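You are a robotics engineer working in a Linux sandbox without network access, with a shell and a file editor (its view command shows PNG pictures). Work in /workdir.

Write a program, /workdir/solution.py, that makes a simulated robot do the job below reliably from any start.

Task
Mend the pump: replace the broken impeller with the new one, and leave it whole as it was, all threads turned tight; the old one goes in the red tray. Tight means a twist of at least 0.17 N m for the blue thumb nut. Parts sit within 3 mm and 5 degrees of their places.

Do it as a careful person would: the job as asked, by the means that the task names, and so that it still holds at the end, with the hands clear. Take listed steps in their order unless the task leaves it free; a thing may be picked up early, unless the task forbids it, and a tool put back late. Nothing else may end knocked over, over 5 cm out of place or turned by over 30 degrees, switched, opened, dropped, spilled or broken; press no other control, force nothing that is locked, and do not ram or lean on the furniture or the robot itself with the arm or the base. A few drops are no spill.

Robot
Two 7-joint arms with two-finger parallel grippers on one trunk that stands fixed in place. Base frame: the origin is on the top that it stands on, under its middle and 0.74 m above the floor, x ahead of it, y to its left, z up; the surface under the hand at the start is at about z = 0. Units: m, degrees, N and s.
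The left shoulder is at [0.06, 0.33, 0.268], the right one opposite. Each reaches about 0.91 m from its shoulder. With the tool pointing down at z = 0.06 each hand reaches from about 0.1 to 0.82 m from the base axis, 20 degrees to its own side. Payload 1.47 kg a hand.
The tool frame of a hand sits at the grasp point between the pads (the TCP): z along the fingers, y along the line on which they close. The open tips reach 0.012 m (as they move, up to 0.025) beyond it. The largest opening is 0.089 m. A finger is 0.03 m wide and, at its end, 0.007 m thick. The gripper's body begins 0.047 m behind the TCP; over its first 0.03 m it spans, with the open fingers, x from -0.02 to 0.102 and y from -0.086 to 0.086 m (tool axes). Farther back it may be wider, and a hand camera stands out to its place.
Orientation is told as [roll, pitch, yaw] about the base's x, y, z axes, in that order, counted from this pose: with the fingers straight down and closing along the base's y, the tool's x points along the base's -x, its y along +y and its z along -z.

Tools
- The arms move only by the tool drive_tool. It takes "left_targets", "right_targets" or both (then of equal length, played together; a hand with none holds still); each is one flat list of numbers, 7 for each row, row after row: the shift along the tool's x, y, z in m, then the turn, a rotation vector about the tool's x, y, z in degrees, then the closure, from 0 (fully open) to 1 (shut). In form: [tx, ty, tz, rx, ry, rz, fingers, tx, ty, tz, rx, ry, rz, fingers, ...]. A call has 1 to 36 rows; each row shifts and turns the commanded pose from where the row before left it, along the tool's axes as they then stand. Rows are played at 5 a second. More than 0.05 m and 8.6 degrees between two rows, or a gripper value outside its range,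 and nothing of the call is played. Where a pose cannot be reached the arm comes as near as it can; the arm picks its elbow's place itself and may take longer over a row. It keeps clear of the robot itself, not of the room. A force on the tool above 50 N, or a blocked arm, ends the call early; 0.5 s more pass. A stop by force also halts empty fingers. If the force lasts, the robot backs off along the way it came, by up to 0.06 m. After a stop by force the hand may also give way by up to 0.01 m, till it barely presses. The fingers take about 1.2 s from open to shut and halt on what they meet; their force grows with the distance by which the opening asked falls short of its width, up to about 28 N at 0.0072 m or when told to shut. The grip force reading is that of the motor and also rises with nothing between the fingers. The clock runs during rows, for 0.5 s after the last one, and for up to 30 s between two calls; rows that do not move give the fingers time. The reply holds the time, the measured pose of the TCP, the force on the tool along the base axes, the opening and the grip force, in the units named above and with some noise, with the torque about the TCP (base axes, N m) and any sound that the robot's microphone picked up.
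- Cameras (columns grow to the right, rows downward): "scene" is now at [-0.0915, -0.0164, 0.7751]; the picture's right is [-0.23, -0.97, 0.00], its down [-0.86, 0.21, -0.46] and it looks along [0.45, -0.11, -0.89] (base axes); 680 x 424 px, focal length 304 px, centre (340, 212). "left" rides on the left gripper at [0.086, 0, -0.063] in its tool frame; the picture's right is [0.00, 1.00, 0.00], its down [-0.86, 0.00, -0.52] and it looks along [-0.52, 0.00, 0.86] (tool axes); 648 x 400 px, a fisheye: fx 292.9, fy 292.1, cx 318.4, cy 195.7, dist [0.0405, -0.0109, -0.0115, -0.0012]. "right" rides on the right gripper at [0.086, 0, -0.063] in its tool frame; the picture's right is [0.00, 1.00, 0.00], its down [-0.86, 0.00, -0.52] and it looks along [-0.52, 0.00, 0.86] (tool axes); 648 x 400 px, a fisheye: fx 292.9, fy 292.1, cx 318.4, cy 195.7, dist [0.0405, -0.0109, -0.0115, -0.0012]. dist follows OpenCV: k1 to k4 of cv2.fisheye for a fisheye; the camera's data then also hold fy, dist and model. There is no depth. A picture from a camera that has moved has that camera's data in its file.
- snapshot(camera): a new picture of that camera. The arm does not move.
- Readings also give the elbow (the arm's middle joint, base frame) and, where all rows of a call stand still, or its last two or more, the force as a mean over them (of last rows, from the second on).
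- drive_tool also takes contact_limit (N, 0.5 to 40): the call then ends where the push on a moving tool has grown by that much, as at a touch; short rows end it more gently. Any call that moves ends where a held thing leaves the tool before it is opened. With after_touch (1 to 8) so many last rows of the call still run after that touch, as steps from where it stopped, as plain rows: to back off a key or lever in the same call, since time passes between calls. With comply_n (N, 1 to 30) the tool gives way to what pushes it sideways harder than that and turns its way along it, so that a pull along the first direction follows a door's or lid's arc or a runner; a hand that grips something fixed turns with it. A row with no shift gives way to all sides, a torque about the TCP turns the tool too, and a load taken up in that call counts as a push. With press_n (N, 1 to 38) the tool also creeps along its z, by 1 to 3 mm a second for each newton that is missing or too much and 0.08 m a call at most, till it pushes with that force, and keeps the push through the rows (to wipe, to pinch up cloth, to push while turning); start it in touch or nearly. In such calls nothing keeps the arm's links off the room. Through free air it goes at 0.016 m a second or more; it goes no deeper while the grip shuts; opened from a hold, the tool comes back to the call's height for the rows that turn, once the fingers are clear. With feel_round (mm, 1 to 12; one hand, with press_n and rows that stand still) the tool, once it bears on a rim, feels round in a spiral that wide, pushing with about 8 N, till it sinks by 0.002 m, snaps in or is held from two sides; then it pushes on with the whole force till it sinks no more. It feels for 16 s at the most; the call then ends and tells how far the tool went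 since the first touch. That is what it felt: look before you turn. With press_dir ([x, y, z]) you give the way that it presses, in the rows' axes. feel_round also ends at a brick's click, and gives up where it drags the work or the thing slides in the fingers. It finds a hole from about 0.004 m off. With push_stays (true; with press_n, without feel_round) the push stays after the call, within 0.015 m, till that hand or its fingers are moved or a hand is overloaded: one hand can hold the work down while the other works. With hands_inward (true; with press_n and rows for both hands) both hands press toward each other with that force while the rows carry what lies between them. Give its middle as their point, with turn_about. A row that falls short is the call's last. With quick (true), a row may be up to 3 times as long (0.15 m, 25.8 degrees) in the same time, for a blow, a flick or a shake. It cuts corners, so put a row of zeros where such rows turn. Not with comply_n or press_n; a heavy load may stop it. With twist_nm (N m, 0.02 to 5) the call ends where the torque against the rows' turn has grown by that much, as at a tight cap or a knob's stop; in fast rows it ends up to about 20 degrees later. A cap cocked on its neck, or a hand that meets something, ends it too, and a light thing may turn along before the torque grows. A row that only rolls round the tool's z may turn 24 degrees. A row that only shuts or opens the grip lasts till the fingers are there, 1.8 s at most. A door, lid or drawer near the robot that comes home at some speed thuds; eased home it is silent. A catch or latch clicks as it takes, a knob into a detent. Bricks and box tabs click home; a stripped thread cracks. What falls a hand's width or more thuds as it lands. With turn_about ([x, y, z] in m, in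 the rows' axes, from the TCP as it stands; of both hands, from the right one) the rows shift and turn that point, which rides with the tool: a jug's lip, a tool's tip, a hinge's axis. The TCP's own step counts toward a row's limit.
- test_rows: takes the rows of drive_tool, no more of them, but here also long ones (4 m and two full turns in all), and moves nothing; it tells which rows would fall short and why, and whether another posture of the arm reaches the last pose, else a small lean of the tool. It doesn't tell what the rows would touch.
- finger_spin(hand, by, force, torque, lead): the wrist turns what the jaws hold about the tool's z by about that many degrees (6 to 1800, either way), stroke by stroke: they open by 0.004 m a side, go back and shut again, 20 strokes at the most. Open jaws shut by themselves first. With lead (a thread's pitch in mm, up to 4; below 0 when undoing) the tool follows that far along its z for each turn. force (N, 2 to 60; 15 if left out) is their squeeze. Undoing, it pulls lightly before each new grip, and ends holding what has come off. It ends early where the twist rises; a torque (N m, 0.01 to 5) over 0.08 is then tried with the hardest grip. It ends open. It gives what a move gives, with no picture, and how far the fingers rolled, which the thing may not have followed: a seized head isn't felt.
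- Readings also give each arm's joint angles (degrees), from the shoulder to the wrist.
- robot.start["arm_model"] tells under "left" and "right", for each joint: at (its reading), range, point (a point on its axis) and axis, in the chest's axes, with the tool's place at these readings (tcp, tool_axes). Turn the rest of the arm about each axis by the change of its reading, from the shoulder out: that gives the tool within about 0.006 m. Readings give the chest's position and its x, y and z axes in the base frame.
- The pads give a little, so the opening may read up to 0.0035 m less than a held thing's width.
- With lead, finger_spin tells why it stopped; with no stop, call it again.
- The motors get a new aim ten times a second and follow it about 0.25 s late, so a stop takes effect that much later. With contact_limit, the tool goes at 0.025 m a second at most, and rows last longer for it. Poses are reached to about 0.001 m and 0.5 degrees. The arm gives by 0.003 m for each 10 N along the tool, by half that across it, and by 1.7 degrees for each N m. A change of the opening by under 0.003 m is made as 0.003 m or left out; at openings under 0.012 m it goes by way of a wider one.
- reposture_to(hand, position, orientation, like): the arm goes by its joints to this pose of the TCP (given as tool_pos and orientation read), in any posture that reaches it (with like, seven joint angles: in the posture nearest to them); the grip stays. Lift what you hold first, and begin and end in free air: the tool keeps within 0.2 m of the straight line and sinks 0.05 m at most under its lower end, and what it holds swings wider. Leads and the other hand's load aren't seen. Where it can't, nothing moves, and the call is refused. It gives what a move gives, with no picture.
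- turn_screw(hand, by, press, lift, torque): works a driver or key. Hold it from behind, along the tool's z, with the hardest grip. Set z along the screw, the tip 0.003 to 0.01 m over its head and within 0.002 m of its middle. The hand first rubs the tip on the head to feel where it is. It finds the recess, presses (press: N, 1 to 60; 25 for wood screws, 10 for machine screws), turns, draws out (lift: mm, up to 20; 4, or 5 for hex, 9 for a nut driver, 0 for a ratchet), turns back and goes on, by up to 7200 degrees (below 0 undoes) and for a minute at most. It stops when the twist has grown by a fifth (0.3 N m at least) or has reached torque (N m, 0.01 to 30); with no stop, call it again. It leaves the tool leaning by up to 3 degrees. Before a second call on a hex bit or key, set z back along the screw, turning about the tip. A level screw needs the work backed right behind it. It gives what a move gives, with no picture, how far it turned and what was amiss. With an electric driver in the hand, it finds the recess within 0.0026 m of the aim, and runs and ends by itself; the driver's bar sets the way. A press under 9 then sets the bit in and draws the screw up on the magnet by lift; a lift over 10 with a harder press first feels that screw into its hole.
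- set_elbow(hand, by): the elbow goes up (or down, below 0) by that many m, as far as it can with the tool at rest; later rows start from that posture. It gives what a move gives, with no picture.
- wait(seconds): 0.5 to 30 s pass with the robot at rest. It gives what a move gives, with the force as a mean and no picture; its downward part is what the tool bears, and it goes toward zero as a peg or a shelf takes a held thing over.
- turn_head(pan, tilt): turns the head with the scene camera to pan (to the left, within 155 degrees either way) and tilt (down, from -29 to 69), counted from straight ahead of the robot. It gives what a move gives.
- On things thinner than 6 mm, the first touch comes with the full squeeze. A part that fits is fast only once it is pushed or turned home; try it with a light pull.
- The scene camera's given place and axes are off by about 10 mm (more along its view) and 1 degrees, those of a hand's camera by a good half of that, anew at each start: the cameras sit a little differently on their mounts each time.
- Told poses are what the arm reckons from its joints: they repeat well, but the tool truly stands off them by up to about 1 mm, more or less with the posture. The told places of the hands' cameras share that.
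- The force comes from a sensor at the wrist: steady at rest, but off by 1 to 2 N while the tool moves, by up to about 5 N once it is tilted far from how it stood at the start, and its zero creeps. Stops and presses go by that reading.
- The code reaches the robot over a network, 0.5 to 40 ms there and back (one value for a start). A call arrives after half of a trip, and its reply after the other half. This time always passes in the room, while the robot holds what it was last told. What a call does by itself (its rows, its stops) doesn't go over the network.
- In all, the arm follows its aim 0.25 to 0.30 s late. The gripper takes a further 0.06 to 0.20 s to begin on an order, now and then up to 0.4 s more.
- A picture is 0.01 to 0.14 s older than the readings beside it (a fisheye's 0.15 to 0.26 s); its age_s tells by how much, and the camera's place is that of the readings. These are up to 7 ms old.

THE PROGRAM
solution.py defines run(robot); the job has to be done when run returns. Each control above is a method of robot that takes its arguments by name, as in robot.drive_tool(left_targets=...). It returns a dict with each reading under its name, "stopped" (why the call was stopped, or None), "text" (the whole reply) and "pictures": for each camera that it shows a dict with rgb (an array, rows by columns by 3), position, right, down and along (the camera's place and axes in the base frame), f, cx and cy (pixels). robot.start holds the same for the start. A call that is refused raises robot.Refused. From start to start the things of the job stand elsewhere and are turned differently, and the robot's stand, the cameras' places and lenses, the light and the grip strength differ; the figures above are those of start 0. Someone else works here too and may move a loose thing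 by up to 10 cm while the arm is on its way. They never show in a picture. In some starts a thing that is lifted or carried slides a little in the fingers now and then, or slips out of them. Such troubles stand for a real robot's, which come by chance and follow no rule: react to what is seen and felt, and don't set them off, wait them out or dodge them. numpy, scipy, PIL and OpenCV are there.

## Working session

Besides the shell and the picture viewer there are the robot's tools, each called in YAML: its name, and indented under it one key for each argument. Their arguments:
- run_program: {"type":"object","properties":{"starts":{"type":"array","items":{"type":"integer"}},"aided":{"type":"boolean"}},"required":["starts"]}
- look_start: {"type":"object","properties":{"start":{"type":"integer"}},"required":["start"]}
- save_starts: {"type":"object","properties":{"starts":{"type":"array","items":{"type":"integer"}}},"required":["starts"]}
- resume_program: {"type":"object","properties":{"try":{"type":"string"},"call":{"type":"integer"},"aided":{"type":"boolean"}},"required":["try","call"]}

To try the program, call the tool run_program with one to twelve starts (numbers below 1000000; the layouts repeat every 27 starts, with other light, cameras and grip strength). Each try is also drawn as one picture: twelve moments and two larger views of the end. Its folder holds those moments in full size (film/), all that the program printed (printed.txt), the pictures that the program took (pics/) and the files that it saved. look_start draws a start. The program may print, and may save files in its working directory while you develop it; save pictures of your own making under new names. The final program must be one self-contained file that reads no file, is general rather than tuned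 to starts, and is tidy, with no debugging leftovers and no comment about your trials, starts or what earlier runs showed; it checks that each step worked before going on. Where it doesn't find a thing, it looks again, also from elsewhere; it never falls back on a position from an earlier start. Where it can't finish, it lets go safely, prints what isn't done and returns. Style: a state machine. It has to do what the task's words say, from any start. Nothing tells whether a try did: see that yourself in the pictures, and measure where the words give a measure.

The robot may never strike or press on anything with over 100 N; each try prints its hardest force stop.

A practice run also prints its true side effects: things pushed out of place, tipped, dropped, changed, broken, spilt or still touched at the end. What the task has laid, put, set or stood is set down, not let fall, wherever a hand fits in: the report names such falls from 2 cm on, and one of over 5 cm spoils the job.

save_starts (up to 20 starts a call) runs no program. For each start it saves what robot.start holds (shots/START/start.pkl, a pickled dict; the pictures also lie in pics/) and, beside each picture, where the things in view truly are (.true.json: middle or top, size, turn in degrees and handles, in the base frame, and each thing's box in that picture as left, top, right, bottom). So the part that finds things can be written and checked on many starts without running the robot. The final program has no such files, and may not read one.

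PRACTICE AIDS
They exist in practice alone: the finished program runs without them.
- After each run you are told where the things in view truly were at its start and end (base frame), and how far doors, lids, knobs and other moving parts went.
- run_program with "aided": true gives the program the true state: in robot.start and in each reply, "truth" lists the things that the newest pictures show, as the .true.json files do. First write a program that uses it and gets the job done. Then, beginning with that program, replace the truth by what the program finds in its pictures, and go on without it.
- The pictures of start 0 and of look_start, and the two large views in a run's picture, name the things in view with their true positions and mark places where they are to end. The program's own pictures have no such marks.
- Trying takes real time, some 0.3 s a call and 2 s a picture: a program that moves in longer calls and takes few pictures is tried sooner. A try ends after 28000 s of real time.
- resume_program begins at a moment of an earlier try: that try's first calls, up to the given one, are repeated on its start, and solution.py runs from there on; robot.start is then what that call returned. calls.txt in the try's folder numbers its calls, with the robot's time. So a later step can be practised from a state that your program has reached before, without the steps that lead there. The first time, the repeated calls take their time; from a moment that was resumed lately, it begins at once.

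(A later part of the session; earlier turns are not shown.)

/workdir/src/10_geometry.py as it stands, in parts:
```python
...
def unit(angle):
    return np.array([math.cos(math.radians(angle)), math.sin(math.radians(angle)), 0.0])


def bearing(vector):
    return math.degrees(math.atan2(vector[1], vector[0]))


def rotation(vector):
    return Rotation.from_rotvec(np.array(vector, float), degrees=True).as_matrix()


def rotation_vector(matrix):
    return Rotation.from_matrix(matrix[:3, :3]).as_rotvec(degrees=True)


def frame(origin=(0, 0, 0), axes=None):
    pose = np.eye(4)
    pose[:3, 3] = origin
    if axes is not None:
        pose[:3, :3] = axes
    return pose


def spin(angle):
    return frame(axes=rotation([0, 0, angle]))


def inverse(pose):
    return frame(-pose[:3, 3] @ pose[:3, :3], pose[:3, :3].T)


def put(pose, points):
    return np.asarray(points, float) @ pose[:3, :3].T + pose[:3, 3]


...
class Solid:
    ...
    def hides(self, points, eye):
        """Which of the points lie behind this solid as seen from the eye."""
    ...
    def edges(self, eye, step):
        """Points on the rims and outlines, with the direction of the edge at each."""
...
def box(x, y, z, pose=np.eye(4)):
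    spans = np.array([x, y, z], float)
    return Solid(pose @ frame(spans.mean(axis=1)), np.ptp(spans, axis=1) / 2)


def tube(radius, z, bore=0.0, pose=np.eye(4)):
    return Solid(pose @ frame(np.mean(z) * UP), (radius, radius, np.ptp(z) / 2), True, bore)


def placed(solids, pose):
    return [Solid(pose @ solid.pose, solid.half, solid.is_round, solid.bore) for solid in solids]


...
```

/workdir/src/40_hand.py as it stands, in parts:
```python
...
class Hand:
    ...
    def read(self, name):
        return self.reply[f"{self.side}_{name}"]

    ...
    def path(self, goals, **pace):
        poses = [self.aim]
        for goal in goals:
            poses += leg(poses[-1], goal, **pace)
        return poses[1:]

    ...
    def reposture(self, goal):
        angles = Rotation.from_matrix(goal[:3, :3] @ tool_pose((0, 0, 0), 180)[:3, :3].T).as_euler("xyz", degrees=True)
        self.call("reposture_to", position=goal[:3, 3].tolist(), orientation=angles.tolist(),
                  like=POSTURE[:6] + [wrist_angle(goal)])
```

View /workdir/tmp/a.png

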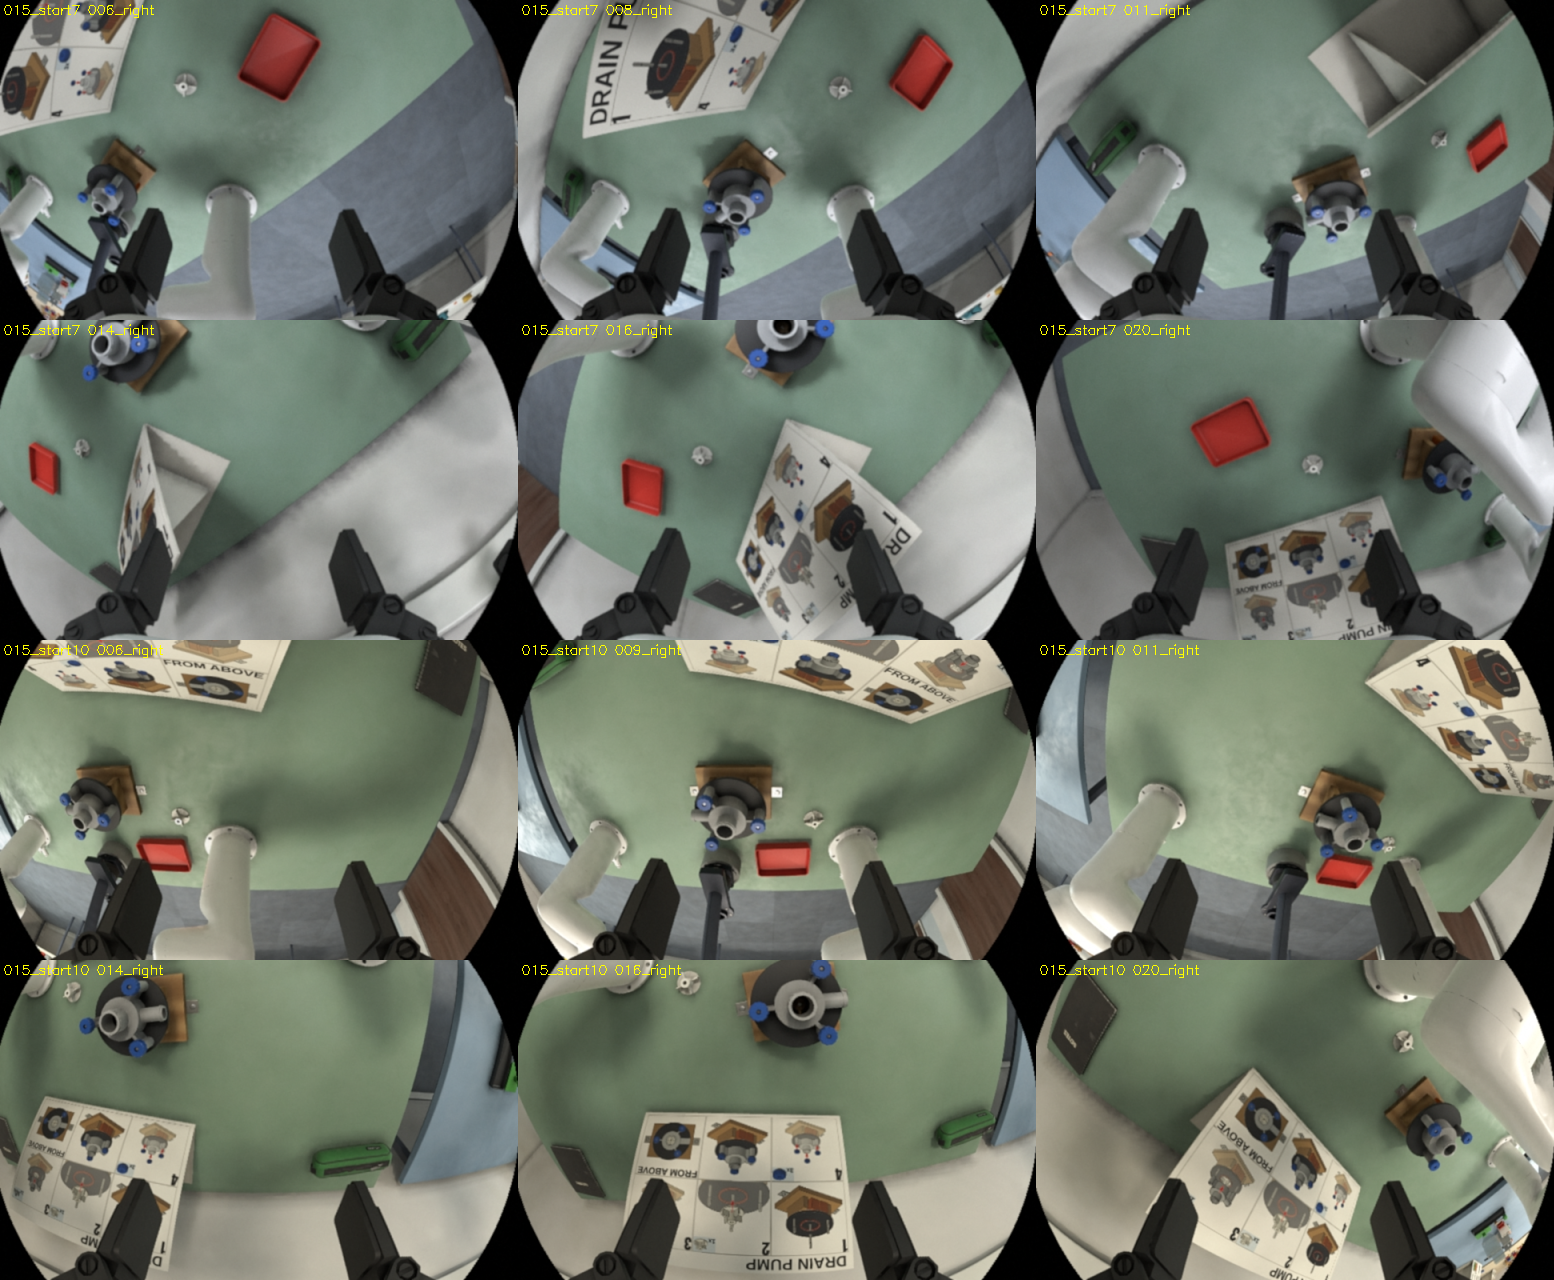

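```bash
cd /workdir && cat > src/20_shapes.py <<'EOF'

# ---------------------------------------------------------------- shapes

def shapes(D):
    S = {}
    studs = [spin(a) @ frame((D['R'], 0, 0)) for a in (0, D['A'], -D['A'])]
    OUT = frame((0, 0, D['oz']), rotation([0, -90, 0]))
    S['nut'] = [tube(D['nr'], (D['n0'], D['n1']), D['nb']), tube(D['cr'], (0, D['n0']), D['nb'])]
    S['housing'] = [tube(D['br'], (0, D['bh'])), tube(D['ir'], (D['bh'], D['ih']), D['ib']), tube(D['er'], (D['e0'], D['e1'])),
        tube(D['or'], (0.026, D['ol']), D['ob'], OUT), tube(D['fr'], (D['f0'], D['f1']), 0, OUT)]
    for s in studs:
        S['housing'] += [tube(D['sr'], (0, D['sh']), D['sb'], s), box((-0.024, -0.006), (-D['rt'], D['rt']), (0, D['rh']), s)]
    S['plate'] = [tube(D['pr'], (-D['pt'], 0))]
    S['studs'] = studs
    S['impeller'] = [tube(D['dr'], (0, D['dh'])), tube(D['hr'], (D['dh'], D['hh']), D['hb'])] + [box((0.007, D['vr']), (-D['vt'], D['vt']), (D['dh'], D['vh']), spin(a)) for a in (0, 90, 180, 270)]
    return S
D0 = dict(R=0.0525, A=125, oz=0.016, nr=0.0121, n0=0.004, n1=0.015, nb=0.003, cr=0.007, br=0.031, bh=0.031, ir=0.0158, ih=0.058, ib=0.0125, er=0.0168, e0=0.052, e1=0.055,
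  ol=0.0665, ob=0.0075, fr=0.011, f0=0.060, f1=0.063, sr=0.008, sh=0.031, sb=0.0036, rt=0.002, rh=0.027, pr=0.068, pt=0.008,
  dr=0.021, dh=0.003, hr=0.008, hh=0.023, hb=0.0033, vr=0.021, vt=0.0012, vh=0.0155)
D0['or'] = 0.010


def finger_reach(gap):
    """How far the finger tips stand out beyond the TCP."""
    return float(np.interp(gap, (0, 0.018, 0.036, 0.053, 0.071, 0.089), (0.0248, 0.0259, 0.0254, 0.0229, 0.0192, 0.0128)))


def gripper(gap):
    tip = finger_reach(gap)
    solids = [box((-0.025, 0.025), (-0.06, 0.06), (-0.08, -0.045))]
    for side in (-1, 1):
        pad = side * gap / 2
        solids += [box((-0.015, 0.015), (pad, pad + side * 0.008), (tip - 0.045, tip)),
                   box((-0.015, 0.015), (pad + side * 0.004, pad + side * 0.016), (tip - 0.06, tip - 0.022)),
                   box((-0.018, 0.018), (pad + side * 0.005, pad + side * 0.045), (-0.06, tip - 0.04))]
    return solids

EOF
cat > src/30_vision.py <<'EOF'

# ---------------------------------------------------------------- pictures

class View:
    """A picture of the hand camera, with where the camera and the tool stood."""

    def __init__(self, picture, tool, gap, mount_error):
        self.rgb = cv2.GaussianBlur(np.asarray(picture["rgb"], np.float32), (0, 0), 0.7)
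        self.told = frame(picture["position"], np.array([picture[key] for key in ("right", "down", "along")]).T)
        self.focal = np.array([picture["f"], picture["fy"]])
        self.centre = np.array([picture["cx"], picture["cy"]])
        self.lens = [*picture["dist"][::-1], 1.0]
        self.tool, self.mount_error = tool, mount_error
        self.fingers = placed(gripper(gap), tool)

    @property
    def camera(self):
        return self.told @ self.mount_error

    @property
    def eye(self):
        return self.camera[:3, 3]

    def project(self, points):
        q = put(inverse(self.camera), points)
        aside = np.linalg.norm(q[..., :2], axis=-1, keepdims=True) + 1e-12
        angle = np.minimum(np.arctan2(aside, q[..., 2:]), 1.4)
        return self.centre + self.focal * q[..., :2] / aside * angle * np.polyval(self.lens, angle ** 2)

    def ray(self, pixel):
        flat = (np.asarray(pixel, float) - self.centre) / self.focal
        angle = bent = np.linalg.norm(flat) + 1e-12
        for _ in range(5):
            angle = bent / np.polyval(self.lens, angle ** 2)
        return self.camera[:3, :3] @ [*(flat / bent * math.sin(angle)), math.cos(angle)]

    def on_level(self, pixel, z):
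        ray = self.ray(pixel)
        return self.eye + ray * (z - self.eye[2]) / min(ray[2], -0.05)

    def inside(self, pixels, margin=3):
        size = np.array(self.rgb.shape[1::-1])
        in_frame = np.all((pixels > margin) & (pixels < size - 1 - margin), axis=-1)
        return in_frame & (np.linalg.norm((pixels - self.centre) / self.focal, axis=-1) < 1.06)

    def sees(self, points, solids=()):
        seen = self.inside(self.project(points))
        for solid in [*solids, *self.fingers]:
            seen &= ~solid.hides(points, self.eye)
        return seen

    def match_edges(self, solids, screens, span):
        """Looks across each visible edge of the solids for the picture's edge, up to `span` pixels away.

        Gives the edge points, the pixels that a move of each shifts it by per metre,
        the offsets found in pixels, and how clear each edge is (0 to 1).
        """
        step = 3 * np.linalg.norm(solids[0].pose[:3, 3] - self.eye) / self.focal[0]
        points, tangents = map(np.vstack, zip(*(solid.edges(self.eye, step) for solid in solids)))
        seen = self.sees(points, [*solids, *screens])
        points, tangents = points[seen], tangents[seen]
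        if len(points) == 0:
            return points, points, np.zeros(0), np.zeros(0)
        pixels = self.project(points)
        slopes = (self.project(points[:, None] + 1e-5 * np.eye(3)) - pixels[:, None]) / 1e-5
        along = np.einsum("nk,nki->ni", tangents, slopes)
        along /= np.linalg.norm(along, axis=1, keepdims=True) + 1e-9
        across = along[:, ::-1] * (1, -1)
        offsets = np.arange(-span - 1, span + 1.1, 0.5)
        grid = pixels[:, None] + offsets[:, None] * across[:, None]
        profile = sum(cv2.remap(self.rgb, (grid + side * along[:, None]).astype(np.float32), None, cv2.INTER_CUBIC)
                      for side in (-1.2, 0, 1.2)) / 3
        rise = np.linalg.norm(profile[:, 2:] - profile[:, :-2], axis=2)
        before, middle, after = rise[:, :-2], rise[:, 1:-1], rise[:, 2:]
        offsets = offsets[2:-2]
        merit = np.sqrt(middle) * (middle >= before) * (middle > after) * np.exp(-(offsets / span) ** 2)
        best = np.arange(len(points)), merit.argmax(axis=1)
        bend = np.minimum(before[best] - 2 * middle[best] + after[best], -1e-6)
        found = offsets[best[1]] + 0.25 * np.clip((before[best] - after[best]) / bend, -1, 1)
        clear = (merit[best] > 0) * np.clip((middle[best] - 3) / 9, 0, 1)
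        return points, np.einsum("nki,ni->nk", slopes, across), found, clear


def twist(values):
    return frame(values[:3], rotation(values[3:]))


def twist_slopes(about, points, slopes):
    """Pixels per metre of shift and per degree of turn in the frame `about`."""
    slopes = slopes @ about[:3, :3]
    return np.hstack([slopes, np.radians(np.cross(put(inverse(about), points), slopes))])


def fit(shape, pose, views, leeway, screens=(), about=None, spans=(6, 4, 3, 2, 2), mount_leeway=(0,) * 6):
    """Moves a shape until its edges lie on those of the pictures.

    `leeway` is how far it may be expected to shift and turn in the frame `about` (its own by
    default); with `mount_leeway` the camera's mounting is corrected along with it.
    Gives the pose and the share of its edges that were found.
    """
    about = pose if about is None else about
    scale = np.array([*leeway, *mount_leeway], float)
    moved, support = np.zeros(12), 0.0
    for span in spans:
        normal, pull, hits = np.eye(12), -moved, []
        for view in views:
            points, slopes, offsets, clear = view.match_edges(placed(shape, pose), screens, span)
            rows = np.hstack([twist_slopes(about, points, slopes), -twist_slopes(view.camera, points, slopes)]) * scale
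            weights = clear / (1 + (offsets / (0.3 * span)) ** 2) / (0.5 * span) ** 2
            normal, pull = normal + rows.T @ (rows * weights[:, None]), pull + rows.T @ (weights * offsets)
            hits.extend(clear * (np.abs(offsets) < 1.0))
        step = np.linalg.solve(normal, pull)
        moved += step
        pose = about @ twist((step * scale)[:6]) @ inverse(about) @ pose
        views[0].mount_error[:] = views[0].mount_error @ twist((step * scale)[6:])
        support = sum(hits) / max(len(hits), 20)
    return pose, support

EOF
cat > tmp/dev.py <<'EOF'
import sys, pickle, json, glob, numpy as np, cv2
def load(*mods):
    g = {}
    for m in mods:
        exec(compile(open(f'/workdir/src/{m}.py').read(), m, 'exec'), g)
    return g
def overlay(view, solids, screens=(), span=2, crop=None, scale=3, g=None):
    im = np.clip(view.rgb[..., ::-1], 0, 255).astype(np.uint8)
    P, sl, off, clear = view.match_edges(solids, screens, span)
    uv = view.project(P) if len(P) else np.zeros((0, 2))
    if crop is None:
        lo = np.maximum(uv.min(0) - 15, 0).astype(int); hi = (uv.max(0) + 15).astype(int); crop = (*lo, *hi)
    im = cv2.resize(im[crop[1]:crop[3], crop[0]:crop[2]], None, fx=scale, fy=scale, interpolation=cv2.INTER_CUBIC)
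    for p, o, c in zip(uv, off, clear):
        q = (p - crop[:2] + 0.5) * scale - 0.5
        col = (0, 255, 0) if c > 0.3 and abs(o) < 0.5 else (0, 255, 255) if c > 0.3 and abs(o) < 1 else (0, 0, 255) if c > 0.3 else (255, 0, 255)
        cv2.circle(im, tuple(int(v * 16) for v in q), 16, col, -1, cv2.LINE_AA, 4)
    return im
def sheet(ims, cols, out):
    h = max(i.shape[0] for i in ims); w = max(i.shape[1] for i in ims)
    rows = (len(ims) + cols - 1) // cols
    g = np.zeros((rows * h, cols * w, 3), np.uint8)
    for k, i in enumerate(ims): g[k // cols * h:k // cols * h + i.shape[0], k % cols * w:k % cols * w + i.shape[1]] = i
    cv2.imwrite(out, g)
def picture(path):
    d = json.load(open(path[:-4] + '.json')); d['rgb'] = cv2.imread(path)[..., ::-1].copy(); return d
def things(e):
    t = e['truth']; return t['things'] if isinstance(t, dict) else t
EOF
cat > tmp/t1.py <<'EOF'
from dev import *
import time
globals().update(load('10_geometry', '20_shapes', '30_vision'))
np.set_printoptions(precision=2, suppress=True, linewidth=200)
S = shapes(D0)
def pump(S):
    return S['plate'] + S['housing'] + [s for st in S['studs'] for s in placed(S['nut'], st @ frame((0, 0, 0.031)))]
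NOM = frame((0.086, 0, -0.063), np.array([[0, 1, 0], [-0.856, 0, -0.517], [-0.517, 0, 0.856]]).T)
if __name__ == '__main__':
  for st in [0, 2, 3, 4, 6, 7, 10, 15, 16, 19, 21, 29]:
    log = pickle.load(open(f'/workdir/runs/015_start{st}/log.pkl', 'rb'))
    hs = [o for e in log for o in things(e) if o['name'] == 'pump housing'][0]
    c = np.array(hs['centre']) + 0.003 * unit(hs['yaw']); c[2] = 0.074
    for mode in (0, 1):
        M = np.eye(4)
        views = [View(e['pic'], e['tool'], e['gap'], M) for e in log if e['tag'] == 'calib']
        if mode:
            for v in views: v.told = v.tool @ NOM
        T = frame(c) @ spin(hs['yaw'])
        t0 = time.time()
        T, sup = fit(pump(S), T, views, (0.01, 0.01, 0, 0, 0, 5), spans=(16, 16, 12, 8, 6, 4, 3, 2, 2, 2, 2), mount_leeway=(0.006,) * 3 + (0.8,) * 3)
        per = np.array([(fit(pump(S), T, [v], (0.01, 0.01, 0.01, 0, 0, 5), spans=(2, 2, 2, 2))[0] - T)[:3, 3] * 1000 for v in views])
        print(st, mode, 'pos', T[:3, 3] * 1000, 'yaw %.2f' % bearing(T[:, 0]), 'sup %.3f' % sup, 'mount', M[:3, 3] * 1000, rotation_vector(M), 'per-view sd', per.std(0), '%.1fs' % (time.time() - t0))
    if st == 0: sheet([overlay(v, placed(pump(S), T)) for v in views[:4]], 2, '/workdir/tmp/a.png')
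EOF
cd tmp && python3 t1.py
```

```text
0 0 pos [261.54  50.93  74.  ] yaw -89.82 sup 0.339 mount [-0.1   2.73 -7.92] [-0.08  0.21 -0.34] per-view sd [0.16 0.21 0.34] 1.7s
0 1 pos [260.37  50.31  74.  ] yaw -89.82 sup 0.322 mount [ 0.25  3.73 -7.55] [ 0.17  0.08 -0.39] per-view sd [0.19 0.38 0.54] 1.7s
2 0 pos [161.23   0.44  74.  ] yaw -89.41 sup 0.340 mount [-1.88  2.5  -1.34] [ 0.91  0.84 -0.09] per-view sd [0.36 0.25 0.47] 1.7s
2 1 pos [159.96   0.13  74.  ] yaw -89.57 sup 0.340 mount [-1.38  2.72 -1.4 ] [0.97 0.69 0.11] per-view sd [0.3  0.29 0.31] 1.7s
3 0 pos [149.76 -64.39  74.  ] yaw -45.29 sup 0.357 mount [ 0.43  2.37 -2.15] [1.44 0.63 0.2 ] per-view sd [0.22 0.23 0.36] 1.7s
3 1 pos [148.65 -63.14  74.  ] yaw -45.30 sup 0.344 mount [ 0.34  1.74 -2.16] [1.28 0.69 0.21] per-view sd [0.2  0.25 0.37] 1.7s
4 0 pos [210.31  98.8   74.  ] yaw -91.29 sup 0.293 mount [ 2.28 -0.9  -5.47] [-0.7   1.07  0.88] per-view sd [0.31 0.23 0.85] 1.7s
4 1 pos [209.81  99.92  74.  ] yaw -91.17 sup 0.300 mount [ 2.65 -1.39 -6.18] [-0.86  0.91  0.62] per-view sd [0.37 0.29 1.1 ] 1.7s
6 0 pos [211.38 100.21  74.  ] yaw -90.71 sup 0.387 mount [-1.41  1.8  -4.26] [-0.5   1.15  0.74] per-view sd [0.19 0.13 0.53] 1.6s
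6 1 pos [210.12 100.36  74.  ] yaw -90.90 sup 0.391 mount [-1.01  2.7  -4.29] [-0.19  1.04  0.96] per-view sd [0.15 0.13 0.34] 1.7s
7 0 pos [148.16 -64.47  74.  ] yaw -45.54 sup 0.345 mount [ 1.41 -4.68 -8.23] [-0.59  0.46  0.21] per-view sd [0.16 0.27 0.47] 1.6s
7 1 pos [148.34 -63.54  74.  ] yaw -45.46 sup 0.333 mount [ 0.84 -4.36 -8.4 ] [-0.46  0.68  0.25] per-view sd [0.2  0.25 0.41] 1.6s
10 0 pos [211.66 -50.06  74.  ] yaw -90.95 sup 0.351 mount [ 2.07 -1.99 -1.24] [0.6  0.48 0.19] per-view sd [0.17 0.18 0.63] 1.6s
10 1 pos [210.04 -49.77  74.  ] yaw -90.58 sup 0.324 mount [ 1.69 -2.69 -0.99] [0.41 0.6  0.14] per-view sd [0.17 0.28 0.79] 1.6s
15 0 pos [209.44   1.68  74.  ] yaw -89.70 sup 0.352 mount [ 0.34 -0.16  9.38] [ 0.44 -0.24 -0.14] per-view sd [0.22 0.17 0.52] 1.7s
15 1 pos [209.79   0.5   74.  ] yaw -89.85 sup 0.355 mount [ 0.4  -0.08  9.15] [ 0.5  -0.3   0.08] per-view sd [0.22 0.31 0.51] 1.7s
16 0 pos [212.22 100.78  74.  ] yaw -89.80 sup 0.368 mount [ -1.79  -0.78 -11.3 ] [-0.   -0.04  0.13] per-view sd [0.27 0.25 0.8 ] 1.7s
16 1 pos [210.8   99.99  74.  ] yaw -89.77 sup 0.365 mount [ -2.17  -0.42 -11.67] [0.15 0.01 0.06] per-view sd [0.33 0.29 0.89] 1.6s
19 0 pos [147.27 -62.99  74.  ] yaw -44.55 sup 0.363 mount [  2.77  -3.71 -10.06] [-0.69  0.64  0.3 ] per-view sd [0.28 0.22 0.38] 1.6s
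19 1 pos [147.97 -64.    74.  ] yaw -44.31 sup 0.373 mount [  2.69  -3.62 -10.38] [-0.61  0.75  0.12] per-view sd [0.26 0.3  0.56] 1.7s
21 0 pos [209.93 -50.92  74.  ] yaw -90.46 sup 0.352 mount [-1.18  4.64 -4.99] [0.85 0.38 0.36] per-view sd [0.26 0.17 0.3 ] 1.6s
21 1 pos [210.34 -49.72  74.  ] yaw -90.25 sup 0.358 mount [-0.83  5.07 -5.1 ] [1.01 0.28 0.17] per-view sd [0.22 0.15 0.28] 1.6s
29 0 pos [159.27   0.83  74.  ] yaw -89.36 sup 0.320 mount [ 0.72  1.6  -5.21] [0.32 0.48 0.29] per-view sd [0.23 0.21 0.31] 1.6s
29 1 pos [160.51  -0.03  74.  ] yaw -89.32 sup 0.326 mount [-0.    1.7  -5.75] [0.35 0.72 0.18] per-view sd [0.2  0.21 0.55] 1.6s
```

View /workdir/tmp/a.png

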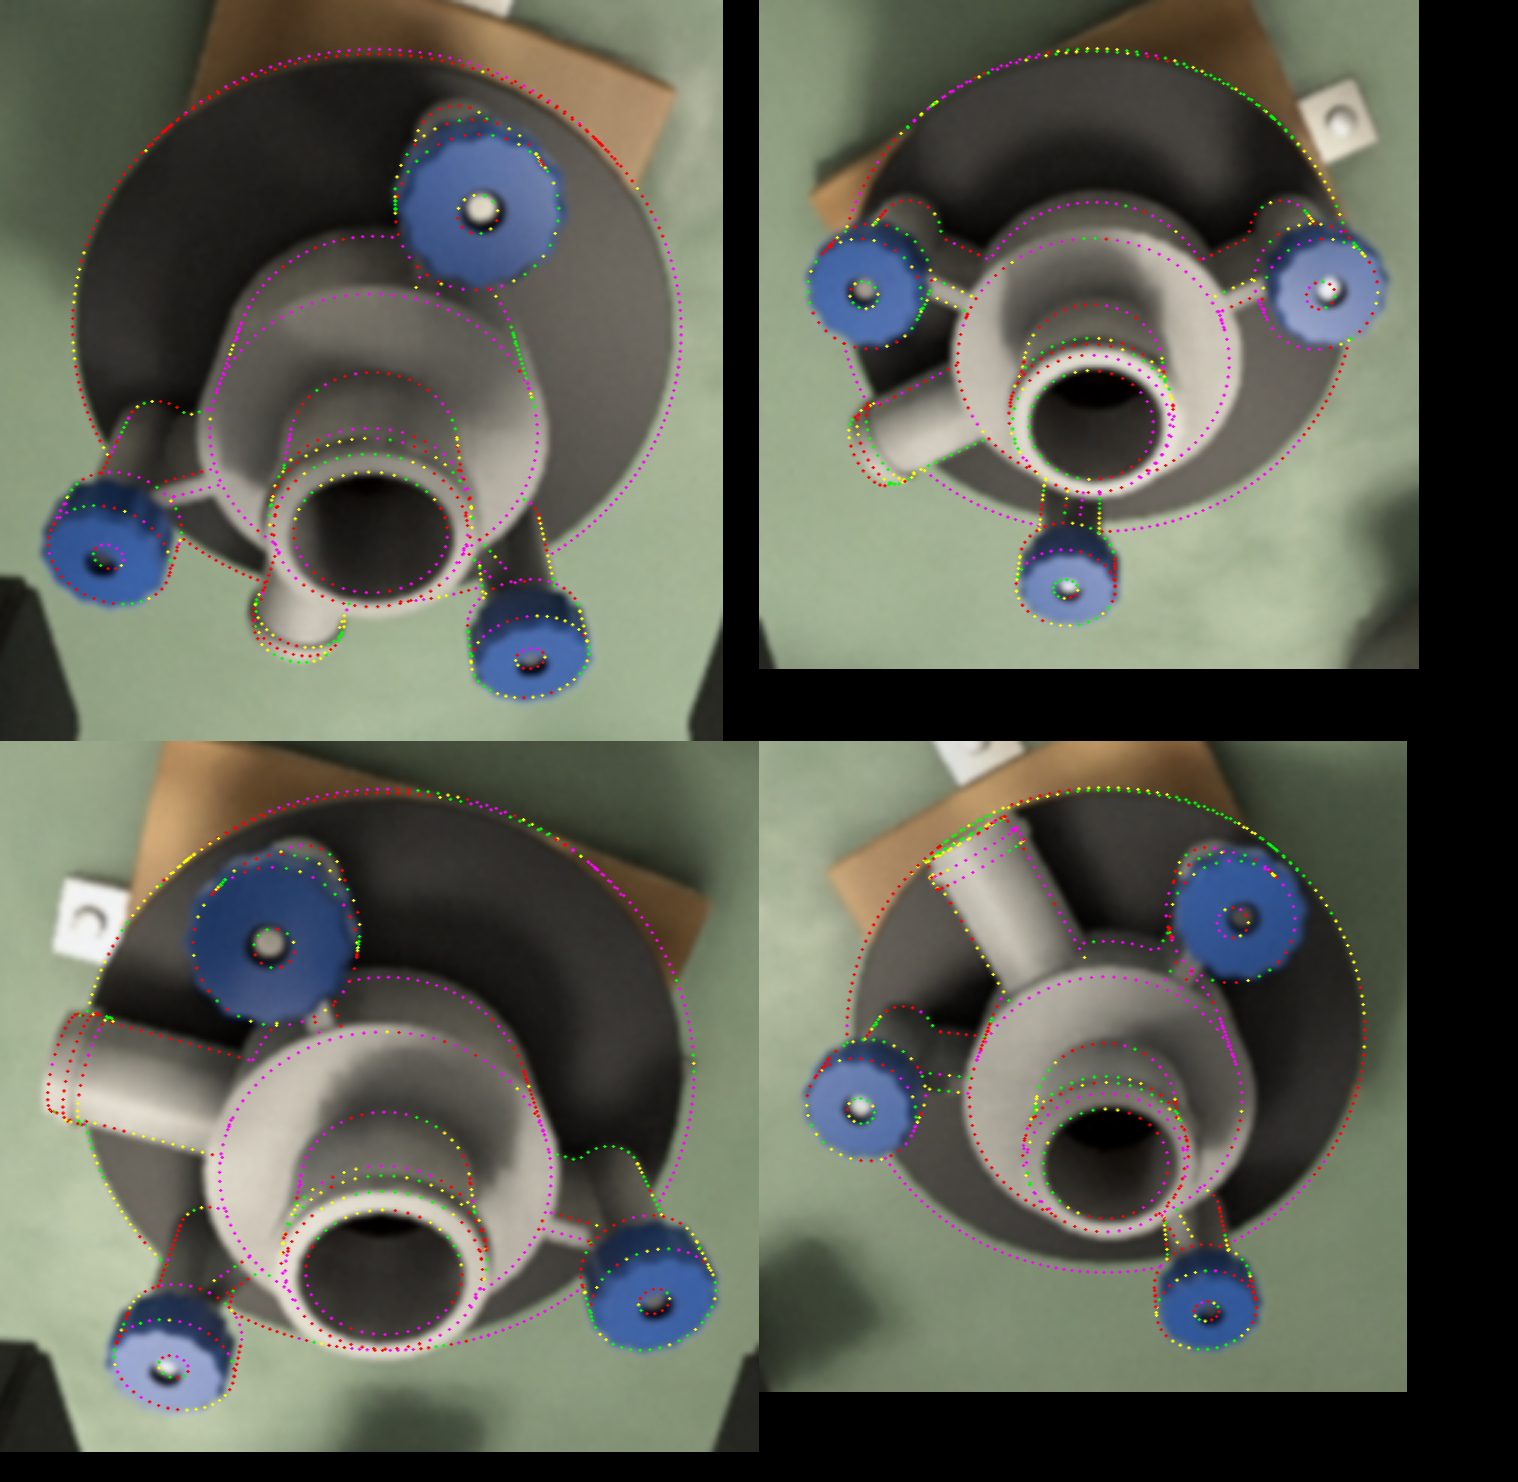

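```bash
cd /workdir/tmp && cat > dims.py <<'EOF'
from dev import *
globals().update(load('10_geometry', '20_shapes', '30_vision'))
np.set_printoptions(precision=2, suppress=True, linewidth=200)
def fit_dims(obs, D, keys, spans):
    """obs: list of [build(D)->solids, pose, view, screens]; each with a free pose."""
    for span in spans:
        N = np.eye(len(keys)) * 1e-1; b = np.zeros(len(keys)); sups = []
        alts = []
        for k in keys:
            E = dict(D); E[k] += 1e-6 if k != 'A' else 1e-3; alts.append(E)
        cache = {}
        for o in obs:
            build, T, v, scr, lee = o
            if build not in cache: cache[build] = (build(D), [build(E) for E in alts])
            sh, shs = cache[build]
            T, sup = fit(sh, T, [v], lee, scr, spans=(span, span)); o[1] = T; sups.append(sup)
            sol = placed(sh, T)
            step = 3 * np.linalg.norm(sol[0].pose[:3, 3] - v.eye) / v.focal[0]
            allp = lambda s: np.vstack([x.edges(v.eye, step)[0] for x in s])
            P0 = allp(sol); seen = v.sees(P0, [*sol, *scr])
            P, sl, off, clear = v.match_edges(sol, scr, span)
            Jd = []
            for s2 in shs:
                P1 = allp(placed(s2, T))
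                Jd.append(np.sum((P1 - P0)[seen] * sl, 1) / 1e-3 if P1.shape == P0.shape else np.zeros(len(P)))
            Jd = np.array(Jd).T
            Jp = twist_slopes(T, P, sl) * np.array(lee)
            w = clear / (1 + (off / (0.3 * span)) ** 2)
            A = Jp.T @ (Jp * w[:, None]) + np.eye(6); B = Jp.T @ (Jd * w[:, None])
            N += Jd.T @ (Jd * w[:, None]) - B.T @ np.linalg.solve(A, B)
            b += Jd.T @ (w * off) - B.T @ np.linalg.solve(A, Jp.T @ (w * off))
        st = np.clip(np.linalg.solve(N + np.eye(len(keys)) * 20, b), -1, 1)
        for k, s in zip(keys, st): D[k] += s * (1e-3 if k != 'A' else 1)
        print(span, 'support %.3f' % np.mean(sups), 'max step %.2f' % np.abs(st).max(), flush=True)
    print({k: round(D[k] * (1000 if k != 'A' else 1), 2) for k in keys})
    print('sd', dict(zip(keys, np.sqrt(np.diag(np.linalg.inv(N))).round(2))))
def pump(D):
    S = shapes(D)
    return S['plate'] + S['housing'] + [s for st in S['studs'] for s in placed(S['nut'], st @ frame((0, 0, D['sh'])))]
def housing(D): return shapes(D)['housing']
if __name__ == '__main__':
    D = dict(D0, R=0.053, br=0.033, pr=0.066, ib=0.013, ir=0.016)
    obs = []
    for st in [0, 3, 6, 15, 16, 21]:
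        log = pickle.load(open(f'/workdir/runs/015_start{st}/log.pkl', 'rb'))
        hs = [o for e in log for o in things(e) if o['name'] == 'pump housing'][0]
        c = np.array(hs['centre']) + 0.003 * unit(hs['yaw']); c[2] = 0.074
        M = np.eye(4)
        views = [View(e['pic'], e['tool'], e['gap'], M) for e in log if e['tag'] == 'calib']
        T, sup = fit(pump(D), frame(c) @ spin(hs['yaw']), views, (0.01, 0.01, 0, 0, 0, 5), spans=(16, 16, 12, 8, 6, 4, 3), mount_leeway=(0.006,) * 3 + (0.8,) * 3)
        obs += [[pump, T, v, (), (0.002,) * 3 + (0.3,) * 3] for v in views[::2]]
    for n in (231, 235, 239, 248):
        p = picture(f'/workdir/runs/007_start0/pics/{n}_right.png')
        v = View(p, np.eye(4), 0.0336, np.eye(4))
        NOM = frame((0.086, 0, -0.063), np.array([[0, 1, 0], [-0.856, 0, -0.517], [-0.517, 0, 0.856]]).T)
        v.tool = v.told @ inverse(NOM); v.fingers = placed(gripper(0.0336 if n < 248 else 0.045), v.tool)
        T = frame(v.tool[:3, 3] - (0, 0, 0.0637)) @ spin(-90)
        T, sup = fit(housing(D), T, [v], (0.01,) * 3 + (1, 1, 3), spans=(20, 20, 16, 12, 8, 6, 4, 3))
        obs += [[housing, T, v, (), (0.002,) * 3 + (0.3,) * 3] for _ in range(2)]
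    keys = 'A oz nr n0 n1 nb br bh ir ih ib er e0 e1 ol ob or fr f0 f1 sr sh sb rt rh pr pt'.split()
    fit_dims(obs, D, keys, (5, 5, 4, 4, 3, 3, 3, 3, 2, 2, 2, 2, 2, 2))
    pickle.dump(D, open('D.pkl', 'wb'))
    sheet([overlay(o[2], placed(o[0](D), o[1]), scale=2.8) for o in (obs[1], obs[14], obs[-3], obs[-1])], 2, 'a.png')
EOF
time python3 dims.py
```

```text
5 support 0.614 max step 1.00
5 support 0.777 max step 1.00
4 support 0.811 max step 1.00
4 support 0.816 max step 0.79
3 support 0.852 max step 0.41
3 support 0.854 max step 0.29
3 support 0.855 max step 0.24
3 support 0.855 max step 0.17
2 support 0.860 max step 0.06
2 support 0.860 max step 0.06
2 support 0.860 max step 0.05
2 support 0.860 max step 0.04
2 support 0.860 max step 0.03
2 support 0.860 max step 0.04
{'A': np.float64(124.97), 'oz': np.float64(15.11), 'nr': np.float64(12.15), 'n0': np.float64(5.32), 'n1': np.float64(14.17), 'nb': np.float64(3.23), 'br': np.float64(32.52), 'bh': np.float64(31.52), 'ir': np.float64(16.83), 'ih': np.float64(58.44), 'ib': np.float64(13.24), 'er': np.float64(16.49), 'e0': np.float64(53.18), 'e1': np.float64(56.13), 'ol': np.float64(65.96), 'ob': np.float64(7.78), 'or': np.float64(10.57), 'fr': np.float64(11.8), 'f0': np.float64(60.05), 'f1': np.float64(62.85), 'sr': np.float64(8.0), 'sh': np.float64(31.38), 'sb': np.float64(3.45), 'rt': np.float64(2.31), 'rh': np.float64(29.14), 'pr': np.float64(65.84), 'pt': np.float64(2.83)}
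sd {'A': np.float64(0.02), 'oz': np.float64(0.06), 'nr': np.float64(0.01), 'n0': np.float64(0.06), 'n1': np.float64(0.05), 'nb': np.float64(0.03), 'br': np.float64(0.01), 'bh': np.float64(0.05), 'ir': np.float64(0.01), 'ih': np.float64(0.05), 'ib': np.float64(0.01), 'er': np.float64(3.16), 'e0': np.float64(3.16), 'e1': np.float64(3.16), 'ol': np.float64(0.02), 'ob': np.float64(0.07), 'or': np.float64(0.02), 'fr': np.float64(0.03), 'f0': np.float64(0.03), 'f1': np.float64(0.03), 'sr': np.float64(0.01), 'sh': np.float64(0.06), 'sb': np.float64(0.03), 'rt': np.float64(0.02), 'rh': np.float64(0.06), 'pr': np.float64(0.02), 'pt': np.float64(0.22)}
real	1m8.334s
user	1m8.416s
sys	0m0.088s
```

View /workdir/tmp/a.png

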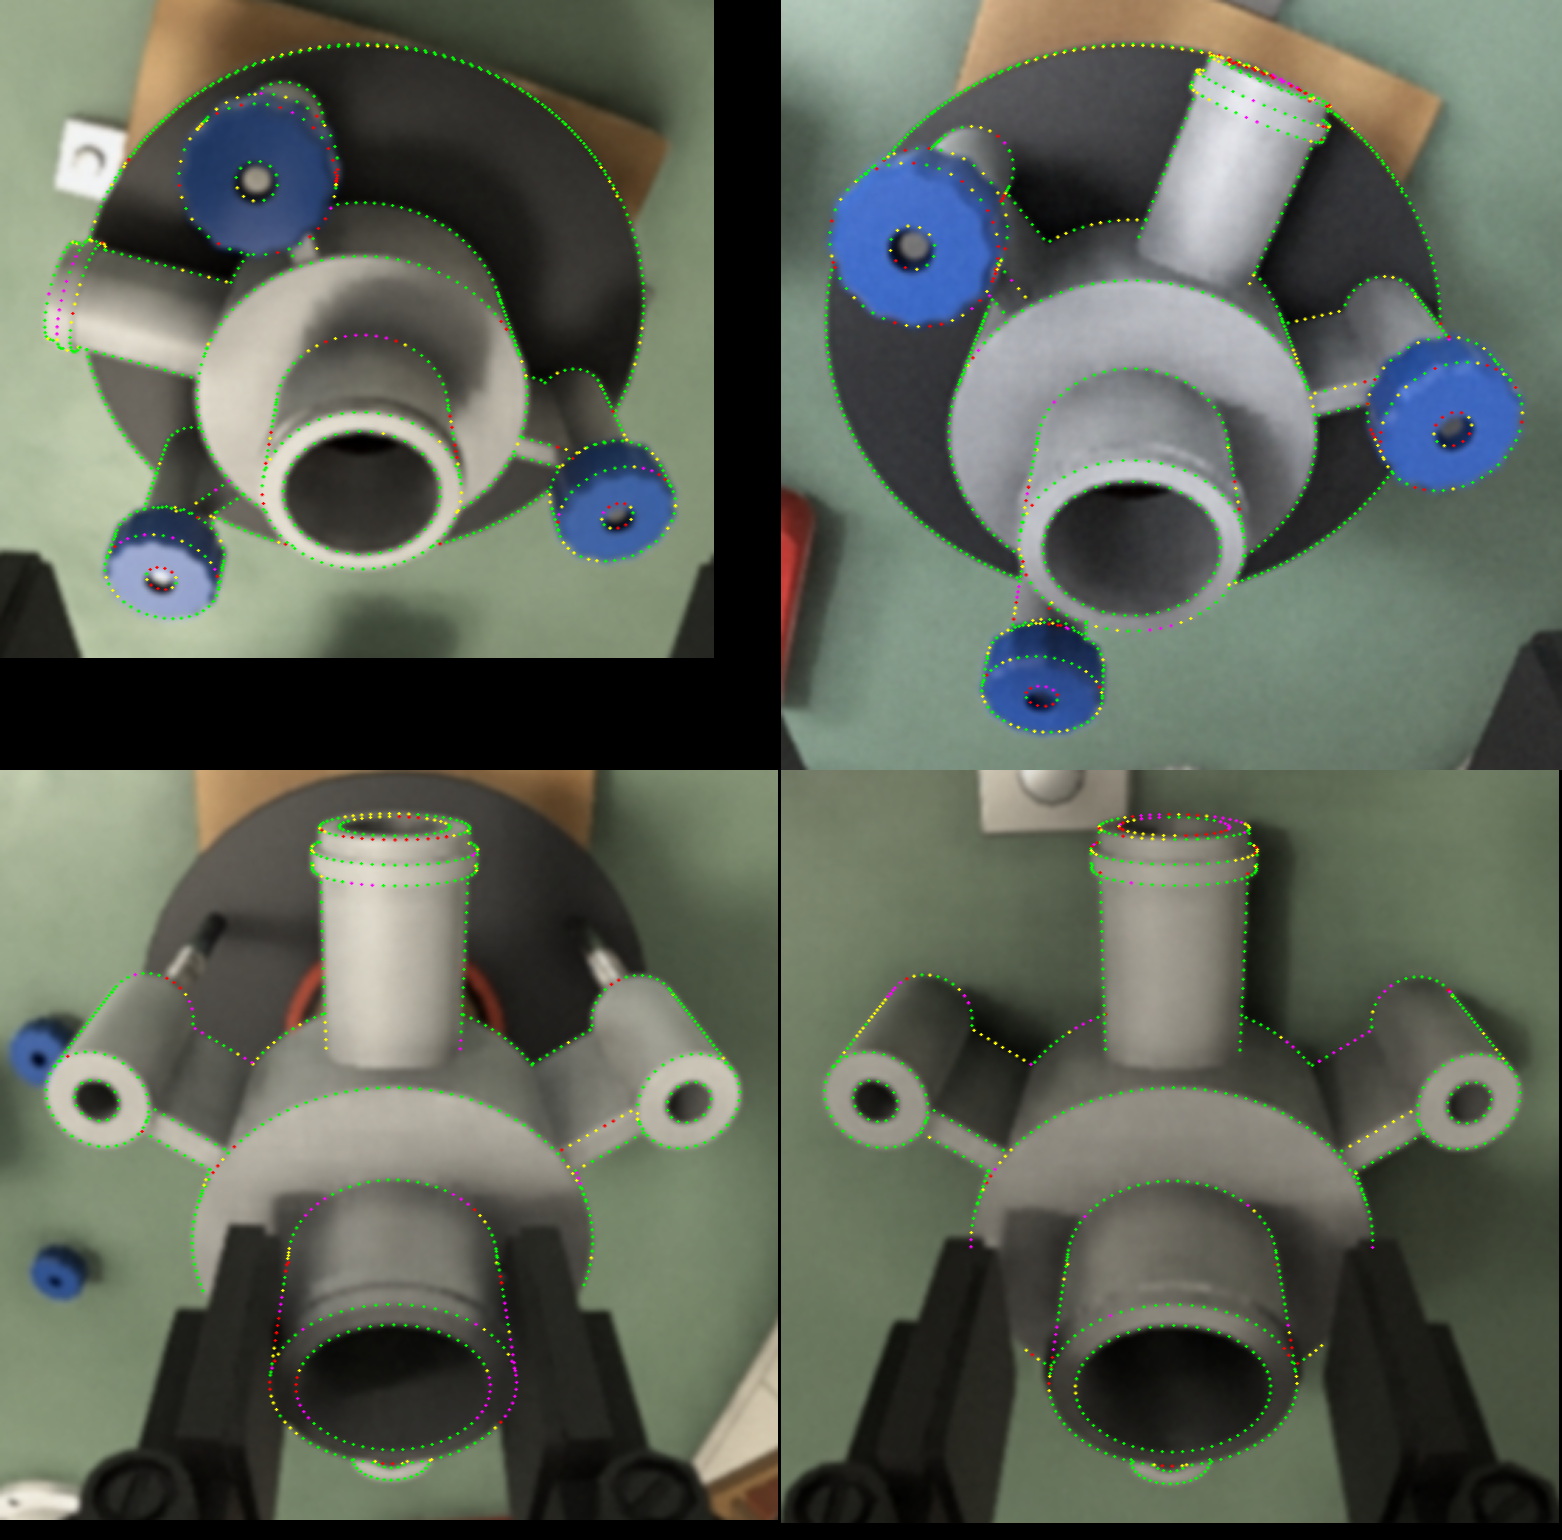

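```bash
cd /workdir/tmp && cat > dims2.py <<'EOF'
from dims import *
D = pickle.load(open('D.pkl', 'rb'))
NOM = frame((0.086, 0, -0.063), np.array([[0, 1, 0], [-0.856, 0, -0.517], [-0.517, 0, 0.856]]).T)
# mount of start 0
log = pickle.load(open(f'/workdir/runs/015_start0/log.pkl', 'rb'))
M = np.eye(4)
views = [View(e['pic'], e['tool'], e['gap'], M) for e in log if e['tag'] == 'calib']
TP, sup = fit(pump(D), frame((0.26, 0.05, 0.074)) @ spin(-90), views, (0.01, 0.01, 0, 0, 0, 5), spans=(16, 16, 12, 8, 6, 4, 3, 2, 2), mount_leeway=(0.006,) * 3 + (0.8,) * 3)
print(TP[:3, 3] * 1000, sup, M[:3, 3] * 1000, rotation_vector(M))
def view(path, gap=0.05):
    v = View(picture(path), np.eye(4), gap, M.copy()); v.tool = v.told @ inverse(NOM); v.fingers = placed(gripper(gap), v.tool); return v
D.update(gr=0.027, gb=0.0235, gh=0.002, tr=0.003, th=0.0435, pt=0.006, bx0=-0.06, bx1=0.06, by=0.06, bz=-0.059, bz0=-0.074)
def openpump(D):
    S = shapes(D)
    return S['plate'] + [tube(D['gr'], (0, D['gh']), D['gb'])] + [tube(D['tr'], (0.03, D['th']), 0, s) for s in S['studs']] + [tube(D['dr'], (0, D['dh'])), tube(D['hr'], (D['dh'], D['hh']), D['hb'])] + [box((D['bx0'], D['bx1']), (-D['by'], D['by']), (D['bz0'], D['bz']))]
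def imp(D): return shapes(D)['impeller']
if __name__ == '__main__':
    obs = []
    for f in ['007_start0/pics/253', '007_start0/pics/255', '007_start0/pics/257', '007_start0/pics/259', '007_start0/pics/261', '008_start0/pics/269']:
        v = view(f'/workdir/runs/{f}_right.png')
        T, sup = fit(openpump(D)[:-1], TP, [v], (0.002,) * 3 + (0.3,) * 3, spans=(8, 6, 4, 3))
        obs.append([openpump, T, v, (), (0.001,) * 3 + (0.1,) * 3])
    fit_dims(obs, D, 'bx0 bx1 by bz'.split(), (30,) * 10 + (16,) * 5 + (8,) * 3)
    fit_dims(obs, D, 'gr gb gh tr th dr dh hr hh hb bx0 bx1 by bz'.split(), (4, 4, 3, 3, 2, 2, 2, 2))
    ims = [overlay(o[2], placed(o[0](D), o[1]), scale=2.4) for o in (obs[0], obs[2], obs[5])]
    obs = []
    for n in (297, 299, 301, 303, 306):
        v = view(f'/workdir/runs/008_start0/pics/{n}_right.png', 0.036)
        T, sup = fit(imp(D), frame((0.3535, -0.228, 0)) @ spin(-42), [v], (0.01, 0.01, 0.001, 0, 0, 5), spans=(10, 8, 6, 4, 3))
        print(n, T[:3, 3] * 1000, sup)
        obs.append([imp, T, v, (), (0.001,) * 2 + (0.0001,) + (0.01,) * 2 + (1,)])
    fit_dims(obs, D, 'dr dh hr hh hb vr vt vh'.split(), (4, 4, 3, 3, 2, 2, 2, 2))
    ims += [overlay(o[2], placed(o[0](D), o[1]), scale=4) for o in (obs[0], obs[2], obs[3])]
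    sheet(ims, 3, 'a.png')
    pickle.dump(D, open('D2.pkl', 'wb'))
EOF
time python3 dims2.py | grep -v '^[0-9]* support' | sed 's/np.float64//g'
```

```text
[261.69  50.82  74.  ] 0.66578496 [ 2.56  2.11 -4.76] [-0.49 -0.62  1.1 ]
{'bx0': (-44.72), 'bx1': (75.24), 'by': (60.47), 'bz': (-64.26)}
sd {'bx0': (0.14), 'bx1': (0.12), 'by': (0.08), 'bz': (0.28)}10_geometry:112: RuntimeWarning: overflow encountered in multiply
10_geometry:112: RuntimeWarning: invalid value encountered in subtract
10_geometry:110: RuntimeWarning: overflow encountered in square
10_geometry:111: RuntimeWarning: overflow encountered in multiply
10_geometry:112: RuntimeWarning: overflow encountered in square
10_geometry:113: RuntimeWarning: invalid value encountered in divide
numpy/linalg/_linalg.py:2792: RuntimeWarning: overflow encountered in dot
  sqnorm = x.dot(x)
10_geometry:93: RuntimeWarning: overflow encountered in matmul
numpy/linalg/_linalg.py:2828: RuntimeWarning: overflow encountered in multiply
  s = (x.conj() * x).real
10_geometry:105: RuntimeWarning: invalid value encountered in subtract
10_geometry:107: RuntimeWarning: invalid value encountered in divide
10_geometry:47: RuntimeWarning: overflow encountered in matmul
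10_geometry:51: RuntimeWarning: overflow encountered in matmul
10_geometry:51: RuntimeWarning: invalid value encountered in add
numpy/_core/numeric.py:1753: RuntimeWarning: invalid value encountered in multiply
  multiply(a1, b2, out=cp0)
numpy/_core/numeric.py:1754: RuntimeWarning: invalid value encountered in multiply
  tmp = np.multiply(a2, b1, out=...)
numpy/_core/numeric.py:1756: RuntimeWarning: invalid value encountered in multiply
  multiply(a2, b0, out=cp1)
numpy/_core/numeric.py:1757: RuntimeWarning: invalid value encountered in multiply
  multiply(a0, b2, out=tmp)
numpy/_core/numeric.py:1759: RuntimeWarning: invalid value encountered in multiply
  multiply(a0, b1, out=cp2)
numpy/_core/numeric.py:1760: RuntimeWarning: invalid value encountered in multiply
  multiply(a1, b0, out=tmp)
30_vision:114: RuntimeWarning: overflow encountered in matmul
10_geometry:156: RuntimeWarning: invalid value encountered in matmul
Traceback (most recent call last):
  File "/workdir/tmp/dims2.py", line 24, in <module>
    fit_dims(obs, D, 'gr gb gh tr th dr dh hr hh hb bx0 bx1 by bz'.split(), (4, 4, 3, 3, 2, 2, 2, 2))
    ~~~~~~~~^^^^^^^^^^^^^^^^^^^^^^^^^^^^^^^^^^^^^^^^^^^^^^^^^^^^^^^^^^^^^^^^^^^^^^^^^^^^^^^^^^^^^^^^^
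  File "/workdir/tmp/dims.py", line 16, in fit_dims
    T, sup = fit(sh, T, [v], lee, scr, spans=(span, span)); o[1] = T; sups.append(sup)
             ~~~^^^^^^^^^^^^^^^^^^^^^^^^^^^^^^^^^^^^^^^^^^
  File "30_vision", line 107, in fit
  File "30_vision", line 59, in match_edges
  File "30_vision", line 59, in <genexpr>
  File "10_geometry", line 128, in edges
ValueError: cannot convert float NaN to integer

real	0m9.610s
user	0m10.037s
sys	0m0.229s
```

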